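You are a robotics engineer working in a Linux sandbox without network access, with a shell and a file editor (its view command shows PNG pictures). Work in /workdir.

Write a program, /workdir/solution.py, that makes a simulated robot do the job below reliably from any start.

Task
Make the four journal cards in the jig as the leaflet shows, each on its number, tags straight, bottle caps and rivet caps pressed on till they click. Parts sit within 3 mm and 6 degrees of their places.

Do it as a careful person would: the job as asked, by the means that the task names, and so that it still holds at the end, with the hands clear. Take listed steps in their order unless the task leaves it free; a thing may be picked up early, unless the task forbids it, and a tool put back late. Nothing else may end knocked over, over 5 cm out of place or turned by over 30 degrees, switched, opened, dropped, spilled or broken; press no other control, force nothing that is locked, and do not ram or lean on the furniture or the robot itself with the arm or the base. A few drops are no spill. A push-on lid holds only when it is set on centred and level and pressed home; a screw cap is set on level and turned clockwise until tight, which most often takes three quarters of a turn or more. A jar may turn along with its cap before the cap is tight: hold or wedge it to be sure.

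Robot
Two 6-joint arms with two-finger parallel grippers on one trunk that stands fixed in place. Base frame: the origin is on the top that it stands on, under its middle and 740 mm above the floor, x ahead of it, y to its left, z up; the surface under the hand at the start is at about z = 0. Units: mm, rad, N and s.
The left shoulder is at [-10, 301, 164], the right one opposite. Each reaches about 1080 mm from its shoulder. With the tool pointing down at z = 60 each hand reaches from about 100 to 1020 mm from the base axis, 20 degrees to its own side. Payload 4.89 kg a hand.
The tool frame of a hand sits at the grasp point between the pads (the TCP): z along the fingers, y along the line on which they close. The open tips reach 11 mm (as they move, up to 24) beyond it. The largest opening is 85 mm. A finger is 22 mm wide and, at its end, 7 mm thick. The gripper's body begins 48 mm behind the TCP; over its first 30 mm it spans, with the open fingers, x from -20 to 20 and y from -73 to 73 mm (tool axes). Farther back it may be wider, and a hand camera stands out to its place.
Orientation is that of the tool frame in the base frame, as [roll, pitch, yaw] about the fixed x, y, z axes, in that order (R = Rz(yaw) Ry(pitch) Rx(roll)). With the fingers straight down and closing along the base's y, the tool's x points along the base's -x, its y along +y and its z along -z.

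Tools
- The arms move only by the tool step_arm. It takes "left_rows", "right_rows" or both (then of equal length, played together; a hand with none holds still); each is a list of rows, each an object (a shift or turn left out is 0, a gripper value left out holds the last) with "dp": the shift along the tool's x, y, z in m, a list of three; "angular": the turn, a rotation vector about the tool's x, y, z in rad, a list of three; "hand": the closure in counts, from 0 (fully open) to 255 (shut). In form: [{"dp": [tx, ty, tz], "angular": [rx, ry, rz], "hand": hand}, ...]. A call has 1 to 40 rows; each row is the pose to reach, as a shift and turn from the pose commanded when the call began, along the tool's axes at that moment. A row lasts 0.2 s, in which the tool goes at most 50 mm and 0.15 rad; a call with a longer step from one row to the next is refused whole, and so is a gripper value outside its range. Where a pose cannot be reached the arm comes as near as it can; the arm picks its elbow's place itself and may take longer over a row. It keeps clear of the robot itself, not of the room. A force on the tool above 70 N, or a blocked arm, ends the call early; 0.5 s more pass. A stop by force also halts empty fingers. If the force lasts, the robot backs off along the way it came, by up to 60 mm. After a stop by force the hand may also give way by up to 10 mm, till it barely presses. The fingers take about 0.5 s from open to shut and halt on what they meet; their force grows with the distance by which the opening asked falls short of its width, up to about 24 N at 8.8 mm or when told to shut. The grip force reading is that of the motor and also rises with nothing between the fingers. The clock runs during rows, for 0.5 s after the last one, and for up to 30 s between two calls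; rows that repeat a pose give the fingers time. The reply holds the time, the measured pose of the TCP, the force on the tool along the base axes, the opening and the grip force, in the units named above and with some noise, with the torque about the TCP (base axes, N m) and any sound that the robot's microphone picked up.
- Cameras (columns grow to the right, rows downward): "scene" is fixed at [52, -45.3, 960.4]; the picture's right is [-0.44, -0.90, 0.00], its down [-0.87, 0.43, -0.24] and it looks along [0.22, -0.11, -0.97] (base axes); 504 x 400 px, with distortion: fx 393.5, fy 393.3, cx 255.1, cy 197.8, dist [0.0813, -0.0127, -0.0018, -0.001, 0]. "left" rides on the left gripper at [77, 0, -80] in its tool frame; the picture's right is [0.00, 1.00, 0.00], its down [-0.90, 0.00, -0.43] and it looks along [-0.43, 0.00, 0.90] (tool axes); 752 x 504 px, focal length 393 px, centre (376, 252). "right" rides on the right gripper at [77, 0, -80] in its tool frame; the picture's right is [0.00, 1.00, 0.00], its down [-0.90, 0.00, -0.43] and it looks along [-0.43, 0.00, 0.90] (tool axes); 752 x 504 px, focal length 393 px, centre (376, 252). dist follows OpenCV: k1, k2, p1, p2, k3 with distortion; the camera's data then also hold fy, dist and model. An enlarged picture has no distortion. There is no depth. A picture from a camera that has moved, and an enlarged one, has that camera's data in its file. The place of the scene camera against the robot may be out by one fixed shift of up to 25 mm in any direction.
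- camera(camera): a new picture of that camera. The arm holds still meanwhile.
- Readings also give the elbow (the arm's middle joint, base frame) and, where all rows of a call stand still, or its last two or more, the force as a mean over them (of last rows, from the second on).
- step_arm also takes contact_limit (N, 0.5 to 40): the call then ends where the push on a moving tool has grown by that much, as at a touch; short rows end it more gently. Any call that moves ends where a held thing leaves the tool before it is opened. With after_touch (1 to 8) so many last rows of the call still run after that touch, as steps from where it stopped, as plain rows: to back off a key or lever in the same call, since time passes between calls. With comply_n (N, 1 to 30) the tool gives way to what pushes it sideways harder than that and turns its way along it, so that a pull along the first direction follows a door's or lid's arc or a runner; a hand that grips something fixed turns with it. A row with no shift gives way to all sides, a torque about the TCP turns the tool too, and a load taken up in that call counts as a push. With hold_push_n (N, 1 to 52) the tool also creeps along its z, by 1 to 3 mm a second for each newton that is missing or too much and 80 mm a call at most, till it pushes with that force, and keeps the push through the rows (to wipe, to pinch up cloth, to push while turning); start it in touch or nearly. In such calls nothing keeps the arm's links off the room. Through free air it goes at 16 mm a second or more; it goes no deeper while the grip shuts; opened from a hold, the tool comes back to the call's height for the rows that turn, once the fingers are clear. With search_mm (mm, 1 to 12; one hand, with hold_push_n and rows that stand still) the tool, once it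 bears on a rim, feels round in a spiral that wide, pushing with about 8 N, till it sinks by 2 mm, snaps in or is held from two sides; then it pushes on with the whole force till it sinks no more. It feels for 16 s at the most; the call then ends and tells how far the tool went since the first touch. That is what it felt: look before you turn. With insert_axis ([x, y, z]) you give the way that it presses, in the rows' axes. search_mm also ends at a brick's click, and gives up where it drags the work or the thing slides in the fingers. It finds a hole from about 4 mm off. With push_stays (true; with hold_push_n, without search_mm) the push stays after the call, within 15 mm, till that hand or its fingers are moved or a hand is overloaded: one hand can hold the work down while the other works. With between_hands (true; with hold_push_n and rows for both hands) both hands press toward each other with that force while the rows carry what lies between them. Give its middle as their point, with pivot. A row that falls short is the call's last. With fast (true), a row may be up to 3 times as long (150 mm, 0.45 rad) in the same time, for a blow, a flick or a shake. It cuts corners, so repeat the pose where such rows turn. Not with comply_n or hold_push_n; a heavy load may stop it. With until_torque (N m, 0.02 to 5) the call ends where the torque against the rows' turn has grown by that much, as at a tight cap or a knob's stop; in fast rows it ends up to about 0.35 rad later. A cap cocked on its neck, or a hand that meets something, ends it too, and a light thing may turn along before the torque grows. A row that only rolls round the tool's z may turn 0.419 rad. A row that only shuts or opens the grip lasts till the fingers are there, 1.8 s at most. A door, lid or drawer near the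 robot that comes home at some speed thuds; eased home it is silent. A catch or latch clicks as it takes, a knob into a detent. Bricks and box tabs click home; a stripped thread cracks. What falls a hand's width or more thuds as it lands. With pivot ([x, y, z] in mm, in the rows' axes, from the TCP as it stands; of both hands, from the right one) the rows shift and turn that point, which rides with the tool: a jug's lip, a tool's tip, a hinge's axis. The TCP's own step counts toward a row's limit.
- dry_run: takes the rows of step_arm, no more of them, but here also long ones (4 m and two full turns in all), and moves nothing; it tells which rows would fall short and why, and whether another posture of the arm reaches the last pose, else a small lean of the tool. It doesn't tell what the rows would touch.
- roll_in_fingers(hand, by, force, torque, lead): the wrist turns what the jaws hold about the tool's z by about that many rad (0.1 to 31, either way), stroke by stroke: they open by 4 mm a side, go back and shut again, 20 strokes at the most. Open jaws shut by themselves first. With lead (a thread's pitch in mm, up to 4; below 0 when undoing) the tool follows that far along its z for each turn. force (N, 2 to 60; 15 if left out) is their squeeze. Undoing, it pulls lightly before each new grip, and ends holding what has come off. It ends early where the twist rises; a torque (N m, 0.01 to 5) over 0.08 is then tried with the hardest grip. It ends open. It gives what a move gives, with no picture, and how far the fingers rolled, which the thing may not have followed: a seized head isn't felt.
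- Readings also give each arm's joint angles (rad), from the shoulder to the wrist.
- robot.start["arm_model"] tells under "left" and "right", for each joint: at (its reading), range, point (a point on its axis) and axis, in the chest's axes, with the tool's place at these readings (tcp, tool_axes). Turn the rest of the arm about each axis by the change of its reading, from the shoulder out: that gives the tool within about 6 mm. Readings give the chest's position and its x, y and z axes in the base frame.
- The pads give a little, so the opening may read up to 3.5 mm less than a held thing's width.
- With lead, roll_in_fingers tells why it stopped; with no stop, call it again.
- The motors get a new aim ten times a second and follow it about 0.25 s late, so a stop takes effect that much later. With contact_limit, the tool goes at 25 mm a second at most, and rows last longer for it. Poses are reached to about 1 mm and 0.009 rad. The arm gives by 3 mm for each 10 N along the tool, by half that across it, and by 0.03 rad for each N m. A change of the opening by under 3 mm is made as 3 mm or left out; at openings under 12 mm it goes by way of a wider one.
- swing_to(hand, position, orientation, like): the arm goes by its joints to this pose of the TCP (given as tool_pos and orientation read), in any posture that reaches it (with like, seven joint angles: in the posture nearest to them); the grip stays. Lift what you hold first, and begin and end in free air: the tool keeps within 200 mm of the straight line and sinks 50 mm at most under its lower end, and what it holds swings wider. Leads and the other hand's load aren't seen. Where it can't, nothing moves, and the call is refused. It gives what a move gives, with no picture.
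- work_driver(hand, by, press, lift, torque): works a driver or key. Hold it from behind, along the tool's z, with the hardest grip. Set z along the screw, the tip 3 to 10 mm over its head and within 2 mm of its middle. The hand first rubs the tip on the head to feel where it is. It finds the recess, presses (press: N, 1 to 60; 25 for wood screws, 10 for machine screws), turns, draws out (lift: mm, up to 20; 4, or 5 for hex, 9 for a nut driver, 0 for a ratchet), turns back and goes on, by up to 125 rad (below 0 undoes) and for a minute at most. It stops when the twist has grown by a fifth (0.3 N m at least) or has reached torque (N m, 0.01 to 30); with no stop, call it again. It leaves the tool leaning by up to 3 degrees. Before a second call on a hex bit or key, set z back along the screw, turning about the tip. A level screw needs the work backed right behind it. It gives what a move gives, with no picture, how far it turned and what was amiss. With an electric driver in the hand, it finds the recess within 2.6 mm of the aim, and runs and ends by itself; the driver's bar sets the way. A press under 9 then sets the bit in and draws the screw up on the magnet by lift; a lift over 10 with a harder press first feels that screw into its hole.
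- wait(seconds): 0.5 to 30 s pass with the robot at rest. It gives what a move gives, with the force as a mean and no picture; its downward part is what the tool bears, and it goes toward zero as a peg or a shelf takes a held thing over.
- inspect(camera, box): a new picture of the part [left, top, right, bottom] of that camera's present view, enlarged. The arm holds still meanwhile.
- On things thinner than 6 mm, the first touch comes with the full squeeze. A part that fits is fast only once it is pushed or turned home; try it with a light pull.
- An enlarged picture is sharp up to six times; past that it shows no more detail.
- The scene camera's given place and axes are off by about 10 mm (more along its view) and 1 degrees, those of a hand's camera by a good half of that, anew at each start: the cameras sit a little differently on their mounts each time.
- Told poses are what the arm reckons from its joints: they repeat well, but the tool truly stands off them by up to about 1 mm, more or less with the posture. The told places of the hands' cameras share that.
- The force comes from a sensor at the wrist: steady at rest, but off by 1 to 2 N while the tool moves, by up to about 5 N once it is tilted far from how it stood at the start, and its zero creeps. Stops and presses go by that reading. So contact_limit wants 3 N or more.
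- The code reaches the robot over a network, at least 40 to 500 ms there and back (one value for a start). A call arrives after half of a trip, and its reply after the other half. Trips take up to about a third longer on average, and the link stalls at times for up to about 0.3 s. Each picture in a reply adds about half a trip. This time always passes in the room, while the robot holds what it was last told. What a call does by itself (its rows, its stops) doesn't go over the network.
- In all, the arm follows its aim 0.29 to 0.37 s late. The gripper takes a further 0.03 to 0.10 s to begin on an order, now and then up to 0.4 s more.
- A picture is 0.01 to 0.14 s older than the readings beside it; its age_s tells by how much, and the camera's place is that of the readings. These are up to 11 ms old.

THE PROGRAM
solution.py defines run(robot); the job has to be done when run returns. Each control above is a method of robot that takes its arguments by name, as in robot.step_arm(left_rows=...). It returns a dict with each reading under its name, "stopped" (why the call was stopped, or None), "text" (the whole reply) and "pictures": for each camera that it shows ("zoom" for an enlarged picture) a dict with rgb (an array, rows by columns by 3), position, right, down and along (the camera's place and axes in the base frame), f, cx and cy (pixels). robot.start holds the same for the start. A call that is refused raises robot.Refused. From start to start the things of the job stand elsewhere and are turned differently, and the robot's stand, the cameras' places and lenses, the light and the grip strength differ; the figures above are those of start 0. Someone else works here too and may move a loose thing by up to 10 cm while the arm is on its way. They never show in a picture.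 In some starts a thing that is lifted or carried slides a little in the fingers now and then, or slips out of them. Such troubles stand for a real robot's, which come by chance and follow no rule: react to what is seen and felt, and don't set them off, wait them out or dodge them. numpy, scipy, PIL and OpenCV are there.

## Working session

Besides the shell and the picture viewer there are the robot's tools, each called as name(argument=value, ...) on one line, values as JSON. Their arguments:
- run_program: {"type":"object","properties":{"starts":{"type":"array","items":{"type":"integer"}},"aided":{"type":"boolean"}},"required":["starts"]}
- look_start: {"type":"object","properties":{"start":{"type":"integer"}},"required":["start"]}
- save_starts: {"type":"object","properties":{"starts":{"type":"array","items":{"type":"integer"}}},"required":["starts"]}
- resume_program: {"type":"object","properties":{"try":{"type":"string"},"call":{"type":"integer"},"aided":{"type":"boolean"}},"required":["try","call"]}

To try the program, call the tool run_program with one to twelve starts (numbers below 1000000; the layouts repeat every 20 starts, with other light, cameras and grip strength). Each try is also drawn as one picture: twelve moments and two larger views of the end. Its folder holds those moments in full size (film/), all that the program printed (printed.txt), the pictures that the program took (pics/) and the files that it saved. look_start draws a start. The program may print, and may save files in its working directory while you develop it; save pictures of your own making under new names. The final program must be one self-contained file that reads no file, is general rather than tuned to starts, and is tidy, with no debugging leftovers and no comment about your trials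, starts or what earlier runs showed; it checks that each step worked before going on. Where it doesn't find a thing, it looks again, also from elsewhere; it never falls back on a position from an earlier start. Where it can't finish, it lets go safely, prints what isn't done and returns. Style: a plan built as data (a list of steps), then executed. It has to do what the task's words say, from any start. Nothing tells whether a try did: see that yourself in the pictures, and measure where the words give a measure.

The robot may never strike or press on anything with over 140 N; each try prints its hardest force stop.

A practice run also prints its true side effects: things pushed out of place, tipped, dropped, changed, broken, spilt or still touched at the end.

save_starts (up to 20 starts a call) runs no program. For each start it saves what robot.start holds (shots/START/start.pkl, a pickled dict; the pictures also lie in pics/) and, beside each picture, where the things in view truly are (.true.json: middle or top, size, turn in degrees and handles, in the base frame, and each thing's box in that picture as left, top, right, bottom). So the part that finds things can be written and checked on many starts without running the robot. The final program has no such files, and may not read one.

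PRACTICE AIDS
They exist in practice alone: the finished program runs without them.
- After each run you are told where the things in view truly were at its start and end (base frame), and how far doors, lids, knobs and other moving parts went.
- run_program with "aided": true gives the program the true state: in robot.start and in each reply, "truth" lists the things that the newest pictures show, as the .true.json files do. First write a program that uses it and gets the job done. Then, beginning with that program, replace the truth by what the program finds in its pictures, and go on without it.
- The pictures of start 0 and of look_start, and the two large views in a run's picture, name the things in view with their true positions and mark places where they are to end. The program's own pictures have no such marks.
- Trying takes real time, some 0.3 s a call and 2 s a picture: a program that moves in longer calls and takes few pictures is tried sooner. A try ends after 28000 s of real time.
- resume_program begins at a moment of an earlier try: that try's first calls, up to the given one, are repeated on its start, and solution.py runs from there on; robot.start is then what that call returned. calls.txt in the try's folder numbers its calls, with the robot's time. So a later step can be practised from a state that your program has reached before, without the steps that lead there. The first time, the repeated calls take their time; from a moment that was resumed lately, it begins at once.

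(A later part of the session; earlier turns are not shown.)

```bash
cd /workdir && cat src/g_hold.py src/h_cell.py
```

```text
# ---------------------------------------------------------------- ways to hold a part

@dataclass
class Handling:
    """How a kind of part is held and fitted; heights count from its foot."""
    width: float            # between the pads
    play: float             # by how much more they open to come down over it
    squeeze: float          # by how much less they are told to open when they hold it
    headings: tuple         # of the hand against the part, in degrees
    pitch: int              # the step, in degrees, by which the part may be spun
    span: float             # half the length along which the pads have to bear
    bearing: tuple          # the heights at which they can bear
    depths: tuple           # to which the fingertips may go, the best first
    lying: float            # the foot's height where the part is laid out
    stand: tuple            # the size of what it lies on there
    lead: float             # how far above its seat it first meets the posts or guides
    engaged: float          # how far above its seat it is safe to let go
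    loose: float = 0.0      # how far above its seat it rests till it is pressed on
    middle: float = 0.0     # where along its x it is held

    @property
    def spins(self):
        return [spun(angle * DEG) for angle in range(0, 360, self.pitch)]


HANDLING = {
    CARD: Handling(56, 12, 4.5, (0, 180), 360, 5, (2.5,), (-3.5, -6, 0), 17, (72, 42), 5, 3.5),
    DAISY: Handling(36.9, 10, 4.5, (15,), 30, 4.9, (2.5,), (-2.6, -4, -6, 0), 17, (16, 16), 8, 5.5),
    CAP: Handling(29, 10, 4.5, (0,), 15, 0, (2.2,), (-1.8, -4, 0), 15, (16, 16), 5, 3.8, 1.3),
    TAG: Handling(18, 10, 4.5, (0, 180), 360, 3, (2.5,), (-2.6, -4, -6, 0), 17, (26, 8), 8, 5.5, middle=-6),
    RIVET: Handling(13, 8, 8, (0,), 10, 0, (0, 2, 4, 6.5), (0,), 4, (), 5, 3.8, 1.9)}
LEANS = np.array([0, 6, 12, 18, 24, 30, 37, 45, 53, 60]) * DEG
RIGHTING_TILT = 22 * DEG
HOVER = 82.0


@dataclass(eq=False)
class Hold:
    tool: Pose              # in the part's frame
    before: float           # the part's tilt where it is picked up
    after: float            # and where it is set down
    grounded: bool          # whether the fingertips go down to the surface that it lies on
    cost: float


def hovering(tool):
    """The pose, straight back from this one, in which the fingers clear all the parts."""
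    return tool.shifted(tool.R[:, 2] * min(0, tool.p[2] - HOVER) / -tool.R[2, 2])


def tips_below(tool, width, level):
    """How far the fingertips reach below a level."""
    return level - (tool @ [[side * PAD_WIDTH / 2, 0, tip_reach(width)] for side in (-1, 1)])[:, 2].min()


def purchase(way, tool):
    """How far from their edges the pads bear on a part."""
    points = tool.inverse() @ [[(x, 0, z) for x in (-way.span, way.span)] for z in way.bearing]
    inside = np.minimum(tip_reach(way.width) - points[..., 2], (PAD_WIDTH / 2 - np.abs(points[..., 0])) / 1.5)
    return inside.min(axis=1).max()


def shifts_of(kind, before, after, lean, depth):
    """The holds that differ only in where along the pads' ends the part sits."""
    way, holds = HANDLING[kind], []
    for shift in np.arange(-14.0, 15):
        axes = pointing(0, -lean if before else lean)
        tool = Pose([shift, 0, 0] - tip_reach(way.width) * axes[:, 2], axes)
        tool = kind.stance(before).inverse() @ tool.shifted(tips_below(tool, way.width, depth) * UP)
        grip, down = purchase(way, tool), kind.stance(after) @ tool
        drop = max(0, tips_below(down, way.width, 0)) if after != before else 0
        steepest = max(lean, np.pi - down.tilt)
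        if grip > 0.4 and drop < 5 and steepest < LEANS[-1] + 0.01:
            cost = steepest / DEG / 6 + 0.8 * max(0, 3.5 - grip) ** 2 - 0.05 * grip + 0.02 * abs(shift) + 0.3 * drop ** 2
            holds.append(Hold(tool, before, after, depth == 0, cost + 10 * after))
    return holds


def holds_of(kind):
    """The ways to hold a part, the best first; those that tip it toward upright come before those that do not."""
    way, holds = HANDLING[kind], []
    for before, lean, (rank, depth) in itertools.product(kind.tilts, LEANS, enumerate(way.depths)):
        for after in {before, {0: 0, np.pi / 2: RIGHTING_TILT, np.pi: np.pi / 2}[before]}:
            shifts = shifts_of(kind, before, after, lean, depth)
            if shifts:
                best = min(range(len(shifts)), key=lambda k: shifts[k].cost)
                for hold, heading, mirror in itertools.product(
                        shifts[best::-3] if kind is RIVET and not before else [shifts[best]], way.headings, (0, np.pi)):
                    holds.append(replace(hold, tool=Pose.flat(way.middle, 0, 0, heading * DEG) @ hold.tool @ spun(mirror),
                                         cost=hold.cost + (8 if rank and hold.grounded else 1.5 * rank)))
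    return sorted(holds, key=lambda hold: hold.cost)


HOLDS = {kind: holds_of(kind) for kind in HANDLING}


# ---------------------------------------------------------------- the workplace

TABLE = block((-400, -2000, -200), (1500, 2000, 0))
MAST = [block((-50, -32, 0), (48, 32, 135)), Solid(Pose(np.array([-6.0, 0, 0]), rot([0, -0.1, 0])), (72, 72, 1000), True),
        block((-130, -100, 900), (105, 40, 1100))]
WORK = block((-400, -2000, -200), (1500, 2000, 46))
CLUTTER_HEIGHT = 125.0
TILE = np.array([105.0, 130.0])
SIDE_STEPS = [(-62, 0, -25), (-35, 60, -25), (-35, -60, -25), (0, 70, -20), (0, -70, -20), (40, 0, -30), (0, 0, -110)]
CALIBRATION_VIEWS = [(120, 300, 20), (60, 220, -20), (0, 300, 20), (0, 300, -20),      # heading, distance, aside
                     (-60, 220, 20), (-120, 300, -20), (-180, 220, 0)]


def corners(centre, half):
    return centre + np.array(list(itertools.product(*((-h, h) for h in np.broadcast_to(half, 2)), (0, 15))))


def frame(thing, pose=None):
    """Points that take in a thing with some room round it."""
    return (pose or thing.pose) @ corners(0, np.array(thing.kind.size[:2]) / 2 + 12)


class Cell:
    """The two hands and what is known of the things round them."""

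    def __init__(self, robot):
        self.hands = [Hand(robot, 'right'), Hand(robot, 'left')]
        self.active = self.hands[0]
        self.tall = [*MAST, block((150, -2000, 0), (1500, 2000, CLUTTER_HEIGHT))]
        self.low = [TABLE]
        self.pockets = {}
        self.loose = []
        self.placed = {}
        self.stands = []
        self.tiles = []
        self.viewpoints = []
        self.phantoms = []

    # ---- getting about

    def solids(self, without=None):
        things = [*self.pockets.values(), *self.loose, *self.placed.values()]
        return self.low + [solid for thing in things if thing is not without for solid in solids_of(thing)]

    def near(self, point, reach, without=None):
        return [solid for solid in self.solids(without)
                if np.hypot(*(solid.pose.p - point)[:2]) < reach + np.hypot(*solid.size[:2]) / 2]

    def cover(self, thing):
        """The solids that may hide a thing's edges."""
        return [solid for solid in self.near(thing.pose.p, thing.kind.radius + 15, thing)
                if solid.pose.p[2] + solid.size[2] > thing.pose.p[2] + 2.5]

    def obstacles(self, hand, solids=(WORK,), parked=True, margin=15):
        """What a hand has to avoid: the tall things, the other arm and these solids."""
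        other, = (one for one in self.hands if one is not hand)
        return Obstacles([*self.tall, *solids], other.bulk(other.home if parked else other.pose, margin))

    def fly(self, hand, goal, gap=None):
        hand.rise()
        route = hand.route(goal, hand.gap if gap is None else gap, self.obstacles(hand, parked=False))
        if route is None:
            raise Trouble(f'the {hand.side} arm has no free way')
        hand.trail = [hand.aim] + route[2::4]
        hand.follow(route, gap)

    def park(self, hand):
        if hand.aim.apart(hand.home)[0] > 5:
            self.fly(hand, hand.home)

    def travel(self, hand, goal, gap=None):
        if hand is not self.active:
            self.park(self.active)
            self.active = hand
        self.fly(hand, goal, gap)

    def vantages(self, hand, point, distance, wanted_aside=0):
        """Free poses from which a hand's camera faces a point, each with its cost and heading."""
        options = [(abs(lean + 8) / 20 + abs(aside - wanted_aside) / 15, heading,
                    vantage(pointing(heading * DEG, lean * DEG), point, distance, 17 * DEG, aside * DEG))
                   for heading in range(0, 360, 30) for lean in (0, -15, 15, 30) for aside in (0, -20, 20)]
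        room = hand.clearance([pose for *_, pose in options], OPEN, self.obstacles(hand, margin=50)).min(axis=0)
        return [(cost + max(0, 50 - free) / 25, *rest) for (cost, *rest), free in zip(options, room) if free > 12]

    def look(self, point, half, distance):
        """A shot of the surroundings of a point, from a place that has not been used for it yet."""
        used = [eye for target, eye in self.viewpoints if np.linalg.norm(target - point) < 30]
        samples = np.vstack([corners(point, half * share)[::2] for share in (0.2, 0.6)])
        options = []
        for hand in self.hands:
            for cost, heading, pose in self.vantages(hand, point, distance) if hand.aligned else ():
                repeats = sum(np.linalg.norm(pose @ CAMERA_MOUNT.p - eye) < distance / 4 for eye in used)
                cost += 6 * hand.hidden(pose, samples, self.tall) + 2 * repeats + 0.5 * (heading % 180 != 0)
                options.append((cost + 0.2 * hand.effort(pose) + (hand is not self.active), hand, pose))
        if not options:
            raise Trouble('there is no free view')
        _, hand, pose = min(options, key=lambda option: option[0])
        self.viewpoints.append((point, pose @ CAMERA_MOUNT.p))
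        self.travel(hand, pose, OPEN)
        shot = hand.shoot(corners(point, half))
        shot.blockers += self.tall
        return shot

    # ---- the first survey

    def survey(self):
        for hand in self.hands:
            hand.follow([hand.aim])
            self.park(hand)
        overview, jig = self.overview()
        self.find_walls(overview, jig)
        for hand in self.hands:
            self.align(hand, jig, overview)
        if not self.pockets:
            raise Trouble('the pockets of the jig cannot be made out')
        self.find_back_wall()
        self.scan()
        self.find_boards(overview)

    def overview(self):
        for hand, heading in itertools.product(self.hands, (0, 25, -25)):
            self.travel(hand, Pose(hand.home.p + [70, 0, 0], pointing(heading * DEG)), OPEN)
            shot = hand.shoot()
            pose = find_jig(shot)
            if pose is not None:
                return shot, Thing(POCKETS, pose)
        raise Trouble('the jig is nowhere to be seen')

    def find_walls(self, shot, jig):
        """Set out the side wall, the leaning leaflet with the wall behind it, and the clutter on the left."""
        x, y, _ = jig.pose.p
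        wall, _ = find_border(shot, Pose.flat(400, y - 420, 0, -np.pi / 2), (220, 0), 500, False)
        side = Solid(wall @ Pose.flat(200, 0, 0), (400, 3000, 1500))
        shot.blockers.append(side)
        edge, _ = find_border(shot, Pose.flat(x + 200, y, 0), (100, 150), LEAFLET_WIDTH, True)
        shot.blockers.pop()
        slope = Pose(np.zeros(3), rot([0, -LEAFLET_SLOPE, 0]))
        leaflet = Solid(edge @ slope @ Pose.flat(LEAFLET_LENGTH / 2, 0, -10), (LEAFLET_LENGTH, LEAFLET_WIDTH + 10, 10))
        back = edge.p[0] + LEAFLET_LENGTH * np.cos(LEAFLET_SLOPE)
        self.tall = [*MAST, side, leaflet, block((back, -2000, 0), (1500, 2000, 1500)),
                     block((150, y + 400, 0), (back, 2000, CLUTTER_HEIGHT)),
                     block((edge.p[0] - 40, y + 410, 0), (back, 2000, 280))]
        xs = np.arange(x - 165, back - TILE[0] / 2, 2 * TILE[0])
        ys = np.linspace(wall.p[1] + TILE[1] - 10, y + 400 - TILE[1], 1 + int((y + 400 - wall.p[1]) / TILE[1] / 2))
        self.tiles = [np.array([min(u, edge.p[0] - 50) if abs(v - edge.p[1]) < 200 else u, v, 0])
                      for k, v in enumerate(ys) for u in xs[::(-1) ** k]]

    def find_back_wall(self):
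        """Move the wall behind the leaflet back to where the table ends, if that shows beside the leaflet."""
        side, _, back = self.tall[len(MAST):][:3]
        guess = Pose.flat(back.pose.p[0] - back.size[0] / 2 + 20, side.pose.p[1] + side.size[0] / 2 + 38, 0)
        self.tiles.append(guess.p - [110, -40, 0])
        with suppress(Trouble):
            shot = self.look(guess.p - [45, 0, 0], 90, 430)
            shot.blockers.remove(back)
            end, contrast = find_border(shot, guess, (50, 0), 56, False)
            if contrast > 0.5:
                back.pose = back.pose.shifted([end.p[0] - guess.p[0] + 16, 0, 0])

    def align(self, hand, jig, overview):
        """Calibrate a hand's camera on the empty jig; the first hand also reads the pockets' numbers."""
        shots, seen = [], Thing(POCKETS, jig.pose)
        for first in (0, 30):
            for heading, distance, aside in CALIBRATION_VIEWS:
                options = [(cost + abs(wrap(other - heading - first, 360)) / 20, pose)
                           for cost, other, pose in self.vantages(hand, jig.top, distance, aside)]
                with suppress(Trouble, ValueError):
                    self.travel(hand, min(options, key=lambda option: option[0])[1], OPEN)
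                    shots.append(hand.shoot(corners(jig.top, (70, 95))))
            hand.aligned = min(align_camera(hand, shots, seen) for _ in range(3)) < 0.35
            if hand.aligned:
                break
        if not hand.aligned:
            return
        pockets = [Thing(POCKET, seen.pose @ Pose.flat(*place, 0)) for place in POCKET_PLACES]
        hand.white = np.median([tint(shot, pocket, 16)[::6] for shot in shots for pocket in pockets], axis=(0, 1))
        if not self.pockets:
            jig.pose = seen.pose
            for pocket in pockets:
                read_number(max(shots, key=lambda shot: read_number(shot, pocket, *POCKET_DIGIT)), pocket, *POCKET_DIGIT)
                self.pockets[pocket.label] = pocket
            self.low += solids_of(Thing(PLATE, jig.pose.shifted(-PLATE.height * UP)))
        if hand is overview.hand:
            self.find_walls(overview, jig)

    def scan(self):
        """Look over the whole table for the parts as they are laid out."""
        shots = []
        for tile in self.tiles:
            with suppress(Trouble):
                shots.append((tile, self.look(tile, TILE + 50, 430)))
        for (kind, way), (tile, shot) in itertools.product(HANDLING.items(), shots):
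            for part in spot(shot, kind, at_height(tile, way.lying), TILE + 5):
                part.rough = not way.stand
                if self.note(part, shot) and way.stand:
                    self.stands.append((kind, part.pose))
                    self.low.append(Solid(Pose(at_height(part.pose.p, 0), part.pose.R), (*way.stand, way.lying), kind.round))

    def find_boards(self, shot):
        for board, kinds in ((REST, (CARD, TAG)), (BOARD, (DAISY, CAP))):
            parts = [part for part in self.loose if part.kind in kinds]
            if parts:
                centre = at_height(np.mean([part.pose.p for part in parts], axis=0), 0)
                thing = Thing(board, seek(shot, board, centre, 50, 2.5, np.arange(-104, -75) * DEG)[0][0])
                fit(thing, [shot], LEVEL, 4)
                self.low += solids_of(thing)
                for part in parts:
                    part.pose = part.pose if part.kind.period else Pose(part.pose.p, thing.pose.R)

    # ---- keeping track of the parts

    def note(self, part, shot):
        """Add a part to the loose ones unless it is known already, or only seems to lie behind another."""
        for other in [*self.loose, *self.placed.values()]:
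            apart = np.hypot(*(other.pose.p - part.pose.p)[:2])
            if other.kind is part.kind and apart < 0.8 * part.kind.size[1]:
                return False
            if other.kind in (CAP, DAISY) and part.kind is RIVET and not shot.shows(part.middle[None], solids_of(other))[0]:
                return False
        self.loose = [other for other in self.loose if part.label is None or str(other) != str(part)] + [part]
        return True

    def search(self, kind, label, origin):
        """Look for a missing part: first round the place where it was last, then all over the table."""
        origin = at_height(origin, 0)
        tiles = sorted(self.tiles, key=lambda tile: np.linalg.norm(tile - origin))
        views = [(origin, 50, 230), (origin, 115, 380)] + [(tile, TILE + 5, 430) for tile in tiles]
        for thorough, (point, reach, distance) in itertools.product((False, True), views):
            try:
                shot = self.look(point, reach + kind.radius, distance)
            except Trouble:
                continue
            for part in (part for z in (2, 12, 22) for part in spot(shot, kind, at_height(point, z), reach)):
                doubtful = any(np.hypot(*(part.pose.p - place)[:2]) < 8 for place in self.phantoms)
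                if part.label == label and (thorough or not doubtful) and self.note(part, shot):
                    part.rough = True
                    return part
        raise Missing(f'a {kind.name} cannot be found')

    def examine(self, part):
        """Look at a part from two sides to see how it lies; tells whether it is there."""
        self.viewpoints = []
        return self.locate(part, [self.look(part.middle, part.kind.radius + 22, 240) for _ in range(2)])

    def view_twice(self, hand, thing, tool, gap=None):
        """Shots of a thing: from off to one side of a tool pose, if there is room, and then hovering over it."""
        hover = hovering(tool)
        sides = [hovering(hover @ Pose(np.array(offset, float))) for offset in SIDE_STEPS]
        room = hand.clearance(sides, gap or hand.gap, self.obstacles(hand)).min(axis=0)
        shots = []
        for pose in [sides[np.argmax(np.minimum(room, 8))]] * int(room.max() > 0) + [hover]:
            self.travel(hand, pose, gap)
            shots.append(hand.shoot(np.vstack([frame(thing), frame(hand.load, hand.carried)])
                                    if hand.load and pose is hover else frame(thing)))
        return shots

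    def pin_down(self, thing, shots):
        """Fit a level thing from several starts, since its edges may run close to others; gives the share found."""
        start, trials = thing.pose, []
        for offset in ((0, 0), (1.2, 1.2), (1.2, -1.2), (-1.2, 1.2), (-1.2, -1.2)):
            thing.pose = start @ Pose.flat(*offset, 0)
            trials.append((fit(thing, shots, LEVEL, 1 if any(offset) else 3, self.cover(thing)), thing.pose))
        share, thing.pose = max(trials, key=lambda trial: trial[0])
        return share

    def locate(self, part, shots):
        """Fit a part to shots, at whatever height and tilt it lies; tells whether it is there."""
        start, kind, best = part.pose, part.kind, (0, part.pose)
        middle, cover = part.middle, self.cover(part)
        stances = [spun(yaw) @ kind.stance(tilt) for tilt in kind.tilts
                   for yaw in np.arange(0, 360, 45 if 0 < tilt < np.pi else 360) * DEG]
        for z in (middle[2] - kind.height / 2, 0, 9, 17, 24, 4.5, 13, 30):
            level = seek(shots[0], kind, at_height(middle, z), 14, 1.2 if kind is CARD else 0.6,
                         None if kind.period else [0.0])[0][0]
            for stance, slack in itertools.product(stances, (UPRIGHT, LOOSE) if len(stances) == 1 else (UPRIGHT,)):
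                part.pose = level @ stance
                share = fit(part, shots, slack if len(shots) > 1 else LEVEL, 2.5, cover) - 0.08 * (slack is LOOSE)
                if share > best[0] and recognise(shots[0], part):
                    best = share, part.pose
            if best[0] > 0.65:
                break
        share, part.pose = best
        if not kind.period and abs(np.cos(part.pose.tilt)) > 0.5:
            twist = start.R.T @ part.pose.R
            part.pose = part.pose @ spun(np.arctan2(twist[0, 1] - twist[1, 0], twist[0, 0] + twist[1, 1]))
        self.rest(part, shots)
        part.rough = False
        return share > 0.45

    def rest(self, part, shots):
        """If a part lies about level on a known surface, set it exactly so and fit it again."""
        stance = part.kind.stance(min(part.kind.tilts, key=lambda tilt: abs(tilt - part.pose.tilt)))
        level = part.pose @ stance.inverse()
        top = min((solid.pose.p[2] + solid.size[2] for solid in self.near(level.p, 2, part)),
                  key=lambda top: abs(top - level.p[2]))
        if abs(top - level.p[2]) < 2.2 and level.tilt < 4 * DEG:
            part.pose = Pose.flat(*level.p[:2], top, level.yaw) @ stance
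            fit(part, shots, LEVEL, 1.5, self.cover(part))
```

```bash
cd /workdir && cat src/hh_plan.py src/i_work.py
```

```text
# ---------------------------------------------------------------- choosing hand and hold

@dataclass
class Place:
    """Somewhere to set a part down."""
    pose: Pose
    cost: float = 0.0
    room: float = 0.0       # for the fingertips below it
    loose: float = 0.0      # how far above it the part comes to rest
    drop: float = 7.0       # from how high the part may be let go


@dataclass
class Grasp:
    cost: float
    hand: Hand = None
    hold: Hold = None
    goal: Pose = None       # the part's pose in the frame of its seat; None if it is laid down on the way


class Planner:
    """Finds the ways in which the arms can get at the parts."""

    def __init__(self, cell):
        self.cell = cell
        self.tried = []
        self.blocked = []

    def strain(self, hand, tools, gaps, without):
        """The cost of working in each of these poses; infinite where the arm does not fit."""
        obstacles = self.cell.obstacles(hand, self.cell.near(tools[0].p, 260, without))
        room = np.full((2, len(tools)), np.inf)
        for gap, share in [(gap, 0) for gap in gaps] + [(gaps[0], 0.4), (gaps[0], 1)]:
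            open_yet = np.flatnonzero((room[0] > 1) & (room[1] > -4))
            if len(open_yet):
                poses = [tools[k].shifted(2 * UP + share * (hovering(tools[k]).p - tools[k].p)) for k in open_yet]
                room[:, open_yet] = np.minimum(room[:, open_yet], hand.clearance(poses, gap, obstacles))
        fingers, rest = room
        cost = 3 * np.maximum(0, 2 - fingers) + np.maximum(0, 24 - rest) / 8 + 2 * np.maximum(0, -rest)
        return np.where((fingers > 1) & (rest > -4), cost + (hand is not self.cell.active) / 2, np.inf)

    def setting(self, hand, part, hold, place):
        """The tool poses that set a held part down at a place, one for each spin, and their costs."""
        way = HANDLING[part.kind]
        down = part.kind.stance(hold.after) @ hold.tool
        lift = max(place.loose, tips_below(down, way.width, -place.room))
        tools = [place.pose @ spin @ down.shifted(lift * UP) for spin in way.spins]
        costs = self.strain(hand, tools, (way.width + RELEASE,), part) + (np.inf if lift > place.drop else place.cost)
        if hold.after == np.pi / 2:
            costs = costs + np.roll(costs, len(costs) // 2)
        return tools, costs

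    def best(self, part, places, limit, direct):
        """The cheapest grasp, under a limit, that gets a part to one of these places."""
        way, best = HANDLING[part.kind], Grasp(limit)
        spins, weight = way.spins, 2 if direct else 1
        for hold in HOLDS[part.kind]:
            if weight * hold.cost + min(place.cost for place in places) >= best.cost:
                break
            if abs(hold.before - part.pose.tilt) > np.pi / 4 or direct and hold.before:
                continue
            picks = [part.pose @ spin @ hold.tool for spin in spins]
            repeats = np.array([sum(np.dot(tool.apart(other), [1, 30]) < 12 for other in self.tried) for tool in picks])
            for hand in (hand for hand in self.cell.hands if hand.aligned):
                picking = weight * hold.cost + 1.5 * repeats + self.strain(hand, picks, (way.width + way.play, way.width), part)
                for place in places:
                    if picking.min() + place.cost >= best.cost:
                        break
                    puts, putting = self.setting(hand, part, hold, place)
                    first, last = (np.nan_to_num([hand.arm.joints(tool)[5] for tool in tools]) for tools in (picks, puts))
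                    costs = ((picking + 0.1 * np.abs(first - hand.angles[5]))[:, None] + putting
                             + 0.1 * np.abs(first[:, None] - last) - 0.5 * np.eye(len(spins)))
                    i, j = np.unravel_index(costs.argmin(), costs.shape)
                    if costs[i, j] < best.cost:
                        best = Grasp(costs[i, j], hand, replace(hold, tool=spins[i] @ hold.tool),
                                     spins[j] @ spins[i].inverse() if direct else None)
        return best

    def direct(self, part, seat, limit):
        way = HANDLING[part.kind]
        return self.best(part, [Place(seat, 0, 7 * (part.kind is CARD), way.loose, way.engaged - 1.2)], limit, True)

    def spots(self, part, seat):
        """Free places from which a part could go on to its seat, the best first."""
        cell, kind = self.cell, part.kind
        spots = [Place(pose @ spun(angle), room=7) for other, pose in cell.stands if other is kind
                 for angle in ((0,) if kind.round else (0, np.pi))]
        grid = [Pose.flat(x, seat.p[1] + y, 0, -np.pi / 2) for x in range(150, 490, 20) for y in range(-240, 300, 30)]
        others = Obstacles([*cell.tall, *cell.solids(part)[1:]], (np.array([hand.arm.base for hand in cell.hands]), 170))
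        room = others.distance(np.array([pose.p + 4 * UP for pose in grid])) - kind.radius
        for pose in sorted(itertools.compress(grid, room > 22), key=lambda pose: np.linalg.norm(pose.p - seat.p)):
            if all(np.linalg.norm(pose.p - spot.pose.p) > 90 for spot in spots if not spot.room):
                spots.append(Place(pose))
        taken = [(thing.pose.p, thing.kind.radius) for thing in cell.loose if thing is not part]
        taken += [(point, 0) for point in self.blocked]
        spots = [spot for spot in spots
                 if all(np.hypot(*(spot.pose.p - point)[:2]) > min(radius, 25) + min(kind.radius, 25) + 5 for point, radius in taken)]
        for spot in spots:
            spot.cost = self.direct(Thing(kind, spot.pose), seat, 6 if kind is RIVET else 30).cost
        return sorted(spots, key=lambda spot: spot.cost)

    def choose(self, part, seat):
        """The grasp that takes a part to its seat or, if that is awkward, to a spot on the way."""
        penalty = 5 if part.kind is RIVET else 12
        grasp = self.direct(part, seat, penalty + 6)
        if grasp.hand is None:
            spots = self.spots(part, seat)
            relay = self.best(part, spots, np.inf, False) if spots else Grasp(np.inf)
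            grasp = self.direct(part, seat, relay.cost + penalty)
            grasp = grasp if grasp.hand else relay
        if grasp.hand is None:
            self.cell.loose.sort(key=lambda other: other is not part)
            part.rough = True
            raise Trouble(f'neither hand can get at the {part}')
        return grasp

    def landing(self, hand, seat):
        """The tool pose in which the held part is best laid down."""
        options = [option for spot in self.spots(hand.load, seat)
                   for option in zip(*self.setting(hand, hand.load, hand.hold, spot)) if np.isfinite(option[1])]
        if not options:
            raise Trouble(f'there is no free spot for the {hand.load}')
        return min(options, key=lambda option: option[1] + 0.3 * hand.effort(option[0]))[0]

    def presser(self, part, seat):
        """The hand and the pose in which its shut fingertips rest on a cap that is home."""
        options = []
        for hand, lean in itertools.product(self.cell.hands, (0, 6, -6, 12, -12)):
            axes = [pointing(heading * DEG, lean * DEG) for heading in range(0, 360, 15)]
            tools = [Pose(seat @ [0, 0, part.kind.height] - tip_reach(0) * R[:, 2], R) for R in axes]
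            options += [(cost + abs(lean) + 0.3 * hand.effort(tool), hand, tool)
                        for cost, tool in zip(self.strain(hand, tools, (0,), part), tools) if np.isfinite(cost)]
        if not options:
            raise Trouble(f'neither hand can press the {part}')
        return min(options, key=lambda option: option[0])[1:]


# ---------------------------------------------------------------- the steps

RELEASE = 7.0
NUDGES = [(0, 0), (0, 0), (0.8, 0), (-0.8, 0), (0, 0.8), (0, -0.8)]
PRESS_FORCES = (20, 28, 36)
ROUNDS = 14


@dataclass
class Step:
    """Put a part on the card with this number, or a card into its pocket."""
    kind: Kind
    number: int
    place: Pose             # in the frame of the card or pocket
    after: Kind = None      # what has to be on that card already
    label: object = None

    def __str__(self):
        return f'card {self.number}' if self.kind is CARD else f'{self.kind.name} on card {self.number}'


class Fitter:
    """Carries out steps in a surveyed cell."""

    def __init__(self, cell):
        self.cell, self.planner = cell, Planner(cell)
        self.last_seen = {}

    def base(self, step):
        return self.cell.pockets[step.number] if step.kind is CARD else self.cell.placed[CARD, step.number]

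    def seat(self, step):
        return self.base(step).pose @ step.place

    def perform(self, step):
        """Do a step, trying again after mishaps; gives None or the reason why it is not done."""
        if step.after and (step.after, step.number) not in self.cell.placed:
            return f'the {step.after.name} under it is missing'
        self.planner.tried, reason = [], 'it could not be brought into a good hold'
        for _ in range(ROUNDS):
            try:
                if (step.kind, step.number) not in self.cell.placed:
                    grasp = self.take(step)
                    if grasp.goal is None:
                        self.lay_down(grasp.hand, step)
                        continue
                    self.put(grasp.hand, step, grasp.goal)
                return self.press(step) if HANDLING[step.kind].loose else None
            except Missing as trouble:
                return str(trouble)
            except Trouble as trouble:
                reason = str(trouble)
                self.free_hand(step)
        return reason

    def free_hand(self, step):
        """After a mishap: lay a held part down, note where a dropped one fell, and lift the fingers."""
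        hand = self.cell.active
        for _ in range(3):
            with suppress(Trouble):
                if hand.load:
                    hand.check_grip()
                    self.lay_down(hand, step)
        if hand.load:
            part = self.let_go(hand)
            self.last_seen[part.kind] = part.pose.p
            self.cell.phantoms = []
        with suppress(Trouble):
            hand.rise()

    # ---- taking

    def find(self, step):
        matches = [part for part in self.cell.loose if part.kind is step.kind and part.label == step.label]
        if matches and step.kind not in self.last_seen:
            return matches[-1]
        try:
            return self.cell.search(step.kind, step.label, self.last_seen.pop(step.kind, self.seat(step).p))
        except Missing:
            if not matches:
                raise
            return matches[-1]

    def lose(self, part):
        self.cell.loose = [other for other in self.cell.loose if other is not part]
        self.last_seen[part.kind] = part.pose.p
        self.cell.phantoms.append(part.pose.p)
        raise Trouble(f'the {part} is not where it was')

    def approach(self, step, part):
        """Hover over a part, ready to take it, and see exactly how it lies; gives the grasp."""
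        cell, way = self.cell, HANDLING[part.kind]
        if part.rough and not cell.examine(part):
            self.lose(part)
        for _ in range(3):
            before, grasp = part.pose, self.planner.choose(part, self.seat(step))
            shots = cell.view_twice(grasp.hand, part, part.pose @ grasp.hold.tool, way.width + way.play)
            if not cell.locate(part, shots) or part.label != step.label:
                self.lose(part)
            if np.dot(part.pose.apart(before), [1, 30]) < 4:
                return grasp
        raise Trouble(f'the {part} looks different each time')

    def take(self, step):
        """Pick up the part for a step; gives the grasp."""
        part, way = self.find(step), HANDLING[step.kind]
        grasp, opening = self.approach(step, part), way.width + way.play
        hand, tool = grasp.hand, part.pose @ grasp.hold.tool
        self.planner.tried.append(tool)
        above = tool.shifted(3 * UP)
        hand.settle(above.shifted(-(part.kind.height + 3) * tool.R[:, 2]))
        if hand.feel([above, tool.shifted(-4 * UP) if grasp.hold.grounded else tool], 4):
            if hand.pose.p[2] - tool.p[2] > 2.2:
                raise Trouble(f'the fingers met something on their way to the {part}')
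            hand.play([hand.aim.shifted((tip_reach(way.width) - tip_reach(opening) - 0.4) * UP)] * 2)
        hand.grip(way.width - way.squeeze)
        if not -3 < hand.gap - way.width < 2:
            hand.grip(opening)
            raise Trouble(f'the fingers did not close squarely on the {part}')
        self.cell.loose.remove(part)
        hand.load, hand.hold = part, replace(grasp.hold, tool=part.pose.inverse() @ hand.pose)
        hand.rise()
        return grasp

    # ---- putting

    def gauge(self, hand, shot):
        """Measure how the part sits in the fingers."""
        part = hand.load
        part.pose = expected = hand.carried
        share = fit(part, [shot], LEVEL, 2)
        if share < 0.55 or abs((part.pose.p - expected.p) @ hand.pose.R[:, 0]) > 0.9:
            level, part.pose = (share, part.pose), expected
            share, part.pose = max(level, (fit(part, [shot], LOOSE, 5), part.pose), key=lambda trial: trial[0])
        if share > 0.4:
            hand.hold.tool = part.pose.inverse() @ hand.pose
        if share < 0.4 or part.pose.tilt > 9 * DEG:
            raise Trouble(f'the {part} sits askew in the fingers')

    def lower(self, hand, tool, lead, beyond=1.5):
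        """Come straight down on a pose till something is felt; gives the height above it at the end."""
        hand.settle(tool.shifted((lead + 3) * UP))
        hand.feel([tool.shifted(-beyond * UP)], 4.5, 0.8)
        return hand.pose.p[2] - tool.p[2]

    def let_go(self, hand):
        part, hand.load = hand.load, None
        part.pose = hand.carried
        hand.grip(HANDLING[part.kind].width + RELEASE)
        return part

    def lay_down(self, hand, step):
        """Set the held part down on a free spot, to be taken afresh."""
        tool = self.planner.landing(hand, self.seat(step))
        self.cell.travel(hand, hovering(tool))
        if self.lower(hand, tool, 12, 6) > 10:
            self.planner.blocked.append(tool.p)
            raise Trouble(f'there is no room to lay the {hand.load} down')
        part = self.let_go(hand)
        part.rough = True
        self.cell.loose.append(part)
        hand.rise()

    def put(self, hand, step, goal):
        cell, way, base = self.cell, HANDLING[step.kind], self.base(step)
        shots = cell.view_twice(hand, base, self.seat(step) @ goal @ hand.hold.tool)
        if cell.pin_down(base, shots) < 0.25:
            raise Trouble(f'the {base} cannot be made out')
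        shot = shots[-1]
        for offset in NUDGES:
            self.gauge(hand, shot)
            held = hand.carried
            hold = hand.hold.tool if step.kind is CARD else Pose.flat(*held.p, held.yaw).inverse() @ hand.pose
            tool = (self.seat(step) @ goal @ hold).shifted([*offset, 0])
            hand.heard = ''
            if self.lower(hand, tool, way.lead) < way.engaged:
                break
            hand.rise()
            shot = hand.shoot(frame(hand.load, hand.carried))
        else:
            raise Trouble(f'the {hand.load} does not go down into its place')
        part = cell.placed[step.kind, step.number] = self.let_go(hand)
        part.pose = (self.seat(step) @ goal).shifted(way.loose * UP)
        self.confirm(hand, step)

    def seated(self, step, part):
        off = self.seat(step).inverse() @ part.pose
        yaw = 0 if part.kind.round else off.yaw
        return (np.hypot(*off.p[:2]) < 1.8 and abs(off.p[2] - HANDLING[part.kind].loose / 2) < 2.2
                and abs(yaw) < 4 * DEG and off.tilt < 6 * DEG)

    def confirm(self, hand, step):
        """Look at a part that has just been let go; if it is off its seat, it counts as loose again."""
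        cell, part = self.cell, self.cell.placed[step.kind, step.number]
        hand.rise()
        if fit(part, [hand.shoot(frame(part))], LEVEL, 2, cell.cover(part)) > 0.55 and self.seated(step, part):
            return
        found = cell.examine(part)
        if found and self.seated(step, part):
            return
        del cell.placed[step.kind, step.number]
        if not found:
            self.lose(part)
        cell.loose.append(part)
        raise Trouble(f'the {part} did not settle in its place')

    def press(self, step):
        """Press a cap home with the shut fingertips; gives None once it has clicked."""
        cell, part = self.cell, self.cell.placed[step.kind, step.number]
        clicked = 'snap' in cell.active.heard
        hand, tool = self.planner.presser(part, self.seat(step))
        for force in PRESS_FORCES:
            hand.heard = ''
            cell.travel(hand, hovering(tool), 0)
            hand.settle(tool.shifted(5 * UP), 0.8)
            hand.feel([tool.shifted(-(3 + force / 2) * UP)], force)
            hand.rise()
            if clicked or 'snap' in hand.heard:
                part.pose = Pose(self.seat(step).p, part.pose.R)
                return None
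        return 'it did not click'


NUMBERS = (8, 5, 3, 9)
COLOURS = ('yellow', 'white', 'orange', 'pink')
PLAN = [
    *(Step(CARD, n, Pose.flat(0, 0, POCKET.height), label=n) for n in NUMBERS),
    *(Step(DAISY, n, Pose.flat(*DAISY_POST, 3), CARD, colour) for n, colour in zip(NUMBERS, COLOURS)),
    *(Step(CAP, n, Pose.flat(*DAISY_POST, 6), DAISY) for n in NUMBERS),
    *(Step(TAG, n, Pose.flat(TAG_POST[0] - TAG_HOLE, TAG_POST[1], 3), CARD) for n in NUMBERS),
    *(Step(RIVET, n, Pose.flat(*TAG_POST, 6), TAG) for n in NUMBERS)]


def run(robot):
    cell = Cell(robot)
    try:
        cell.survey()
    except Trouble as trouble:
        print(f'Not done: no card is made, because {trouble}.')
        return
    fitter = Fitter(cell)
    faults = [(step, fitter.perform(step)) for step in PLAN]
    with suppress(Trouble):
        cell.park(cell.active)
    for step, fault in faults:
        if fault:
            print(f'Not done: {step} ({fault}).')
    if not any(fault for _, fault in faults):
        print('All four cards are made.')
```

```bash
cd /workdir && cat dev/dbg.py dev/off.py dev/t_plan.py dev/stats.py dev/ed.py; ls runs; ls
```

```text
import pickle, time, traceback, sys
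_run = run
def run(robot):
    np.set_printoptions(precision=2, suppress=True, linewidth=200)
    log = open('log.txt', 'w'); G = globals(); state = dict(n=0, t=0, cell=None, truth=None); shots = []; known = {}
    def say(*a): print(f"[{state['n']} {state['t']:.0f}s]", *a, file=log, flush=True)
    def fmt(P): return f'{P.p} yaw {P.yaw/DEG:.1f} tilt {np.arccos(np.clip(P.R[2, 2], -1, 1))/DEG:.1f}'
    def tfmt(t): return f"{t['name']} {t['centre']} yaw {t['yaw']} tilt {t.get('tilt')}"
    def truth_near(p, name=''):
        ts = [t for t in state['truth'] or [] if 'centre' in t and name.split()[0] in t['name']]
        return ' TRUE ' + tfmt(min(ts, key=lambda t: np.linalg.norm(t['centre'] - p))) if ts else ''
    class Spy:
        start, Refused = robot.start, robot.Refused
        def step_arm(s, **k):
            r = robot.step_arm(**k); state['n'] += 1; state['t'] = r['time_s']
            if r['stopped'] and 'as much as was asked' not in r['stopped']: say('   STOP', r['stopped'][:200])
            if r.get('heard'): say('   heard', r['heard'])
            for l in r['text'].split('\n'):
                if 'out of reach' in l: say('   ', l[:220])
            return r
        def inspect(s, **k):
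            state['n'] += 1; r = robot.inspect(**k); state['truth'] = r.get('truth'); return r
        def __getattr__(s, name):
            def call(**k):
                state['n'] += 1; return getattr(robot, name)(**k)
            return call
    def wrapm(owner, name, after=None, before=None):
        if owner is not None and not hasattr(owner, name): return
        old = G[name] if owner is None else getattr(owner, name)
        def new(*a, **k):
            b = before(*a, **k) if before else None
            r = old(*a, **k)
            if after: after(r, b, *a, **k)
            return r
        G.__setitem__(name, new) if owner is None else setattr(owner, name, new)
    def init(s, *a):
        Exception.__init__(s, *a); h = state['cell'].active; say('!! TROUBLE', type(s).__name__, *a, '| gap', h.gap, 'at', h.pose.p); state['troubles'] = state.get('troubles', 0) + 1
    Trouble.__init__ = init
    def keep(s, b, h, *a):
        s.index = len(shots)
        shots.append(dict(rgb=None, told=(s.told.p, s.told.R), f=s.focal, middle=s.middle, side=h.side, gap=h.gap, tool=(h.pose.p, h.pose.R),
                          load=h.load and (h.load.kind.name, h.carried.p, h.carried.R), n=state['n'], truth=state['truth']))
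    wrapm(Hand, 'shoot', keep)
    fits = []
    def onfit(r, b, t, sh, slack, *a):
        state['fit'] = r; fits.append((t.kind.name, [s.index for s in sh], slack, t.pose.p, t.pose.R, r, sys._getframe(2).f_code.co_name))
    wrapm(None, 'fit', onfit)
    def dump(name):
        c = state['cell']
        pickle.dump(dict(shots=shots, fits=fits, cal={h.side: (h.correction.p, h.correction.R, h.white) for h in c.hands}, tiles=c.tiles, ntall=len(c.tall),
                         things=[(t.kind.name, t.pose.p, t.pose.R, t.label) for t in c.loose + list(c.pockets.values()) + list(c.placed.values())],
                         solids=[(s.pose.p, s.pose.R, s.size, s.round) for s in c.tall + c.low]), open(name, 'wb'))
    wrapm(Cell, '__init__', lambda r, b, c, *a: state.update(cell=c))
    wrapm(Cell, 'align', lambda r, b, c, h, j, o: say('align', h.side, h.aligned, h.correction.p, rotvec(h.correction.R)*1000, fmt(j.pose)))
    wrapm(Cell, 'survey', lambda r, b, c: (dump('survey.pkl'), say('survey', [sum(p.kind is k for p in c.loose) for k in HANDLING], [p.pose.p[:2].round().tolist() for p in c.loose if p.kind is RIVET])))
    wrapm(Cell, 'search', lambda r, b, *a: say('  search found', r, fmt(r.pose), truth_near(r.pose.p, r.kind.name), 'shot', len(shots)-1))
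    wrapm(Cell, 'locate', lambda r, b, c, p, s: say('  locate', r, p, fmt(p.pose), 'was', b.p, 'shares', [round(float(f[5]), 2) for f in fits[b.k:]][:6], 'shots', [x.index for x in s], truth_near(p.pose.p, p.kind.name)),
          lambda c, p, s: (lambda P: (setattr(P, 'k', len(fits)), P)[1])(Pose(p.pose.p, p.pose.R)))
    wrapm(Fitter, 'perform', lambda r, b, f, s: r and say('== FAILED', s, r), lambda f, s: say('==', s))
    wrapm(Fitter, 'choose', lambda r, b, *a: say('  choose', r[0].side, round(r[1].heading/DEG), np.array(r[1].family), 'spin', round(r[2]/DEG)))
    wrapm(Fitter, 'take', lambda r, b, *a: say('  taken gap', r[0].gap))
    def gauged(r, b, f, h, shot):
        say('  gauge d_tool', h.pose.R.T @ (h.carried.p - b.p), 'rot', h.pose.R.T @ rotvec(h.carried.R @ b.R.T)/DEG, 'shares', [round(float(x[5]), 2) for x in fits[b.k:]], 'shot', shot.index, 'base', fits[b.k-1][3], round(float(fits[b.k-1][5]), 2), 'carried', fmt(h.carried), truth_near(h.carried.p, h.load.kind.name))
    wrapm(Fitter, 'gauge', gauged, lambda f, h, s: (lambda P: (setattr(P, 'k', len(fits)), P)[1])(h.carried))
    wrapm(Hand, 'settle', lambda r, b, h, t, *a: state.update(settled=(h.pose.p - t.p, state['n'] - b)), lambda *a: state['n'])
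    wrapm(Hand, 'feel', lambda r, b, h, t, lim: say('  feel', lim, r, 'settled', *state['settled'], 'end', h.pose.p - t.p, 'z', h.pose.p[2], 'F', h.force))
    wrapm(Fitter, 'seated', lambda r, b, f, s, p: say('  seated', r, fmt(f.seat(s).inverse() @ p.pose), 'share', round(float(state['fit']), 2), 'shot', len(shots)-1, truth_near(p.pose.p, p.kind.name)))
    t = time.time()
    try:
        _run(Spy())
        if 'truth' in robot.start:
            c = state['cell']; c.viewpoints = []; mid = np.mean([p.pose.p for p in c.pockets.values()], axis=0)
            s = c.look(mid, np.array([90, 110]), 330); c.park(c.active)
            for x in state['truth']:
                if 'centre' in x and np.abs(x['centre'] - mid)[:2].max() < 125: say('END', tfmt(x), x['foot_top_z'])
    except Exception: say(traceback.format_exc()); raise
    finally:
        dump('state.pkl')
        print('troubles', state.get('troubles', 0), 'real', round(time.time()-t))
import glob, json, pickle, sys, time
exec(''.join(open(f).read() for f in sorted(glob.glob('/workdir/src/*.py'))))
np.set_printoptions(precision=2, suppress=True, linewidth=200)
class FakeRobot:
    def __init__(s, k=0): s.start = pickle.load(open(f'/workdir/shots/{k%40}/start.pkl', 'rb'))
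def loadshot(name, gap=85, hand=None, correction=None):
    name = name.replace('.png', '')
    j = json.load(open(name+'.json')); j['rgb'] = cv2.imread(name+'.png')[..., ::-1]
    hand = hand or Hand(FakeRobot(), 'left'); hand.gap = gap
    if correction is not None: hand.correction = correction
    s = Shot(j, hand, []); s.blockers = hand.blockers(s.told @ CAMERA_MOUNT.inverse()); return s
def canvas(shot, k=1, gamma=1.0):
    im = (255*(shot.rgb[..., ::-1]/255)**gamma).astype(np.uint8)
    return cv2.resize(im, None, fx=k, fy=k, interpolation=cv2.INTER_CUBIC)
def dots(im, shot, P, col=(0, 255, 0), k=1, r=1):
    for u, v in (shot.project(np.reshape(P, (-1, 3)))+.5)*k-.5: cv2.circle(im, (int(round(u)), int(round(v))), r, col, -1)
def draw(im, shot, thing, col=(0, 255, 0), k=1, r=0):
    P = thing.pose @ shot.outline(thing.kind, thing.pose)[:, :3]; ok = shot.shows(P)
    dots(im, shot, P[ok], col, k, r); dots(im, shot, P[~ok], (0, 0, 255), k, r)
def sheet(ims, cols, out='/workdir/tmp/a.png', w=None):
    if w: ims = [cv2.resize(i, (w, w*i.shape[0]//i.shape[1]), interpolation=cv2.INTER_AREA) for i in ims]
    while len(ims) % cols: ims.append(ims[0]*0)
    cv2.imwrite(out, np.vstack([np.hstack(ims[i:i+cols]) for i in range(0, len(ims), cols)]))
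CAL0 = nudge(np.array([-0.61, -1.56, -8.94, 0.00336, 0.00439, 0.00723]))
def loadstate(run, only=None):
    st = pickle.load(open(f'/workdir/runs/{run}/state.pkl', 'rb'))
    hands = {s: Hand(FakeRobot(int(run.split('start')[1])), s) for s in ('left', 'right')}
    for s, h in hands.items(): h.correction = Pose(*st['cal'][s][:2]); h.white = st['cal'][s][2]; h.gap = 85
    shots = []
    files = sorted(glob.glob(f'/workdir/runs/{run}/pics/*_zoom.png'), key=lambda f: int(f.split('/')[-1].split('_')[0]))
    st['files'] = files
    for k, d in enumerate(st['shots']):
        if only is not None and k not in only: shots.append(None); continue
        if d['rgb'] is None: d['rgb'] = cv2.imread(files[k])[..., ::-1]
        p, R = d['told']; h = hands[d['side']]; h.gap = d.get('gap', 85)
        s = Shot(dict(rgb=d['rgb'], position=p, right=R[:, 0], down=R[:, 1], along=R[:, 2], f=d['f'], cx=d['middle'][0]+.5, cy=d['middle'][1]+.5), h, [])
        s.blockers = h.blockers(s.told @ CAMERA_MOUNT.inverse()); shots.append(s)
    return st, hands, shots
def drawsolid(im, s, so, col=(255, 0, 255), k=1):
    p, R, size, _ = so; P = Pose(p, R); h = np.array(size, float)/2
    if max(size) > 1000: return
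    c = loop([(h[0], h[1]), (-h[0], h[1]), (-h[0], -h[1]), (h[0], -h[1])], size[2], 4)[:, :3]
    dots(im, s, P @ c, col, k, 0)
KINDS = {k.name: k for k in (CARD, TAG, DAISY, CAP, RIVET, POCKET)}
def loadcell(k, path=None):
    st = pickle.load(open(path or f"/workdir/runs/{'019' if k < 12 else '020'}_start{k}/survey.pkl", 'rb'))
    cell = Cell(FakeRobot(k))
    solids = [Solid(Pose(p, R), size, r) for p, R, size, r in st['solids']]
    cell.tall, cell.low, cell.tiles = solids[:st['ntall']], solids[st['ntall']:], st['tiles']
    if path is None: cell.tall = (list(MAST) if isinstance(MAST, (list, tuple)) else [MAST]) + cell.tall[1:]
    if path is None: cell.tall[-1].pose.p[1] += 80
    for n, p, R, label in st['things']:
        t = Thing(KINDS[n], Pose(p, R), label)
        if n == 'rivet cap' and path is None: t.pose.p[2] = max(s.pose.p[2]+s.size[2] for s in cell.low if s.size[0] > 100 and (np.abs(s.pose.inverse() @ p)[:2] < np.array(s.size[:2])/2).all())
        if n == 'pocket': cell.pockets[label] = t
        else: cell.loose.append(t)
    for h in cell.hands:
        h.aligned = True; h.aim = h.pose = h.home; h.angles = h.arm.joints(h.home)
    return cell
exec(open('/workdir/dev/off.py').read())
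def show(g, part):
    if g.hand is None: return None
    t = part.pose @ g.hold.tool
    return f"{g.cost:.1f} {g.hand.side} lean {180-t.tilt/DEG:.0f} cam {'up' if t.R[2,0]>0 else 'down'} yaw {t.yaw/DEG:.0f} grip {purchase(HANDLING[part.kind], g.hold.tool) if part.kind is RIVET else 0:.1f} depth {-tips_below(t, HANDLING[part.kind].width, part.pose.p[2]):.1f} {'direct' if g.goal else 'RELAY %d>%d' % (g.hold.before/DEG, g.hold.after/DEG)}"
def fixcell(cell, k):
    b = cell.tall[len(MAST)+2]; b.pose.p[0] = 726 + b.size[0]/2
    for p in cell.loose:
        if HANDLING[p.kind].stand: cell.stands.append((p.kind, p.pose))
    for kk, x, y in ((4,273,-435),(13,287,-638),(15,225,-402),(17,244,-420),(19,249,-427)):
        cell.loose = [p for p in cell.loose if not (kk == k and p.kind is RIVET and np.hypot(p.pose.p[0]-x, p.pose.p[1]-y) < 5)]
    if k == 15: cell.loose.append(Thing(RIVET, Pose.flat(612,-435,0)))
    for p in cell.loose:
        if k == 7 and np.hypot(p.pose.p[0]-445, p.pose.p[1]+522) < 5: p.pose.p[1] = -525
        for kk, x, y in ((2,431,-503),(19,511,-418)):
            if kk == k and np.hypot(p.pose.p[0]-x, p.pose.p[1]-y) < 5: p.pose = p.pose @ RIVET.stance(np.pi)
if __name__ == '__main__':
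    for k in map(int, sys.argv[1].split(',')) if len(sys.argv) > 1 else range(20):
        cell = loadcell(k); fixcell(cell, k); f = Fitter(cell); t0 = time.time()
        out = []
        for step in PLAN:
            part = f.find(step); seat = f.seat(step)
            for _ in range(5):
                t1 = time.time()
                try: g = f.planner.choose(part, seat)
                except Trouble as e: out.append(f'   {step} {part.pose.p[:2].round()} FAIL {time.time()-t1:.1f}s'); break
                if g.cost > 8 or not g.goal or _: out.append(f"   {step} {part.pose.p[:2].round()} {show(g, part)} {time.time()-t1:.1f}s")
                if g.goal: break
                g.hand.load, g.hand.hold = part, g.hold
                tool = f.planner.landing(g.hand, seat); g.hand.load = None
                P = tool @ g.hold.tool.inverse(); lv = P @ part.kind.stance(g.hold.after).inverse()
                if g.hold.after == np.pi/2: lv = Pose.flat(*lv.p, np.arctan2(P.R[1,2], P.R[0,2]))
                else: lv = Pose.flat(*lv.p, lv.yaw)
                if part.kind is RIVET: lv.p[2] = 0
                part.pose = lv @ part.kind.stance(g.hold.after if g.hold.after > 1 else 0)
            cell.loose.remove(part); part.pose = seat; cell.placed[step.kind, step.number] = part
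            if HANDLING[step.kind].loose:
                h, t = f.planner.presser(part, seat)
                if t.tilt < np.pi - 0.01: out.append(f'   {step} press lean {180-t.tilt/DEG:.0f}')
        print(k, round(time.time()-t0, 1), flush=True); print('\n'.join(out)) if out else None
import sys, re, glob, collections
puts = collections.defaultdict(list); tr = collections.Counter()
for f in sorted(glob.glob(f'/workdir/runs/{sys.argv[1]}_start*/log.txt')):
    k = f.split('start')[1].split('/')[0]; kind = ch = None; prev = None
    for l in open(f):
        m = re.search(r'== (card|daisy|bottle|tag|rivet)', l)
        if m: kind = m.group(1)
        m = re.search(r'choose (\w+) (\S+) \[\s*(\S+)', l)
        if m: ch = m.group(1)[0] + str(int(float(m.group(3))))
        if 'taken gap' in l: puts[kind].append([k, ch]); carrying = True
        m = re.search(r'feel (\S+) (\w+) .* end \[\s*(\S+)\s+(\S+)\s+(\S+)\s*\]', l)
        if m and prev and 'gauge' in prev: puts[kind][-1].append(round(float(m.group(5)) - 1.5, 1))
        m = re.search(r'TROUBLE (.*) \|', l)
        if m and 'neither' not in l: tr[k + ' ' + m.group(1)] += 1
        if 'heard' not in l and 'STOP' not in l: prev = l
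for kind, v in puts.items():
    first = [p[2] for p in v if len(p) > 2]
    print(kind, len(v), 'first heights', sorted(first)[::max(1, len(first)//12)], max(first))
    print('    multi', [p for p in v if len(p) != 3])
for t, n in tr.items(): print(n, t)
def sub(path, old, new):
    path='/workdir/'+path; s=open(path).read(); assert old in s, (path, old); open(path,'w').write(s.replace(old,new,1))
def between(path, a, b, new):
    path='/workdir/'+path; s=open(path).read(); i=s.index(a); j=s.index(b,i) if b else len(s); open(path,'w').write(s[:i]+new+s[j:])
002_start1
003_start0
004_start0
005_start0
006_start0
007_start0
009_start0
010_start0
011_start0
011_start20
012_start0
013_start0
013_start1
013_start11
013_start12
013_start14
013_start15
013_start19
013_start3
013_start5
013_start7
013_start8
013_start9
014_start0
014_start14
015_start0
015_start13
015_start14
015_start15
015_start5
015_start7
016_start0
017_start0
018_start10
018_start8
019_start0
019_start1
019_start10
019_start11
019_start2
019_start3
019_start4
019_start5
019_start6
019_start7
019_start8
019_start9
020_start12
020_start13
020_start14
020_start15
020_start16
020_start17
020_start18
020_start19
build.sh
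dev
pics
runs
shots
solution.py
src
start0
tmp
```

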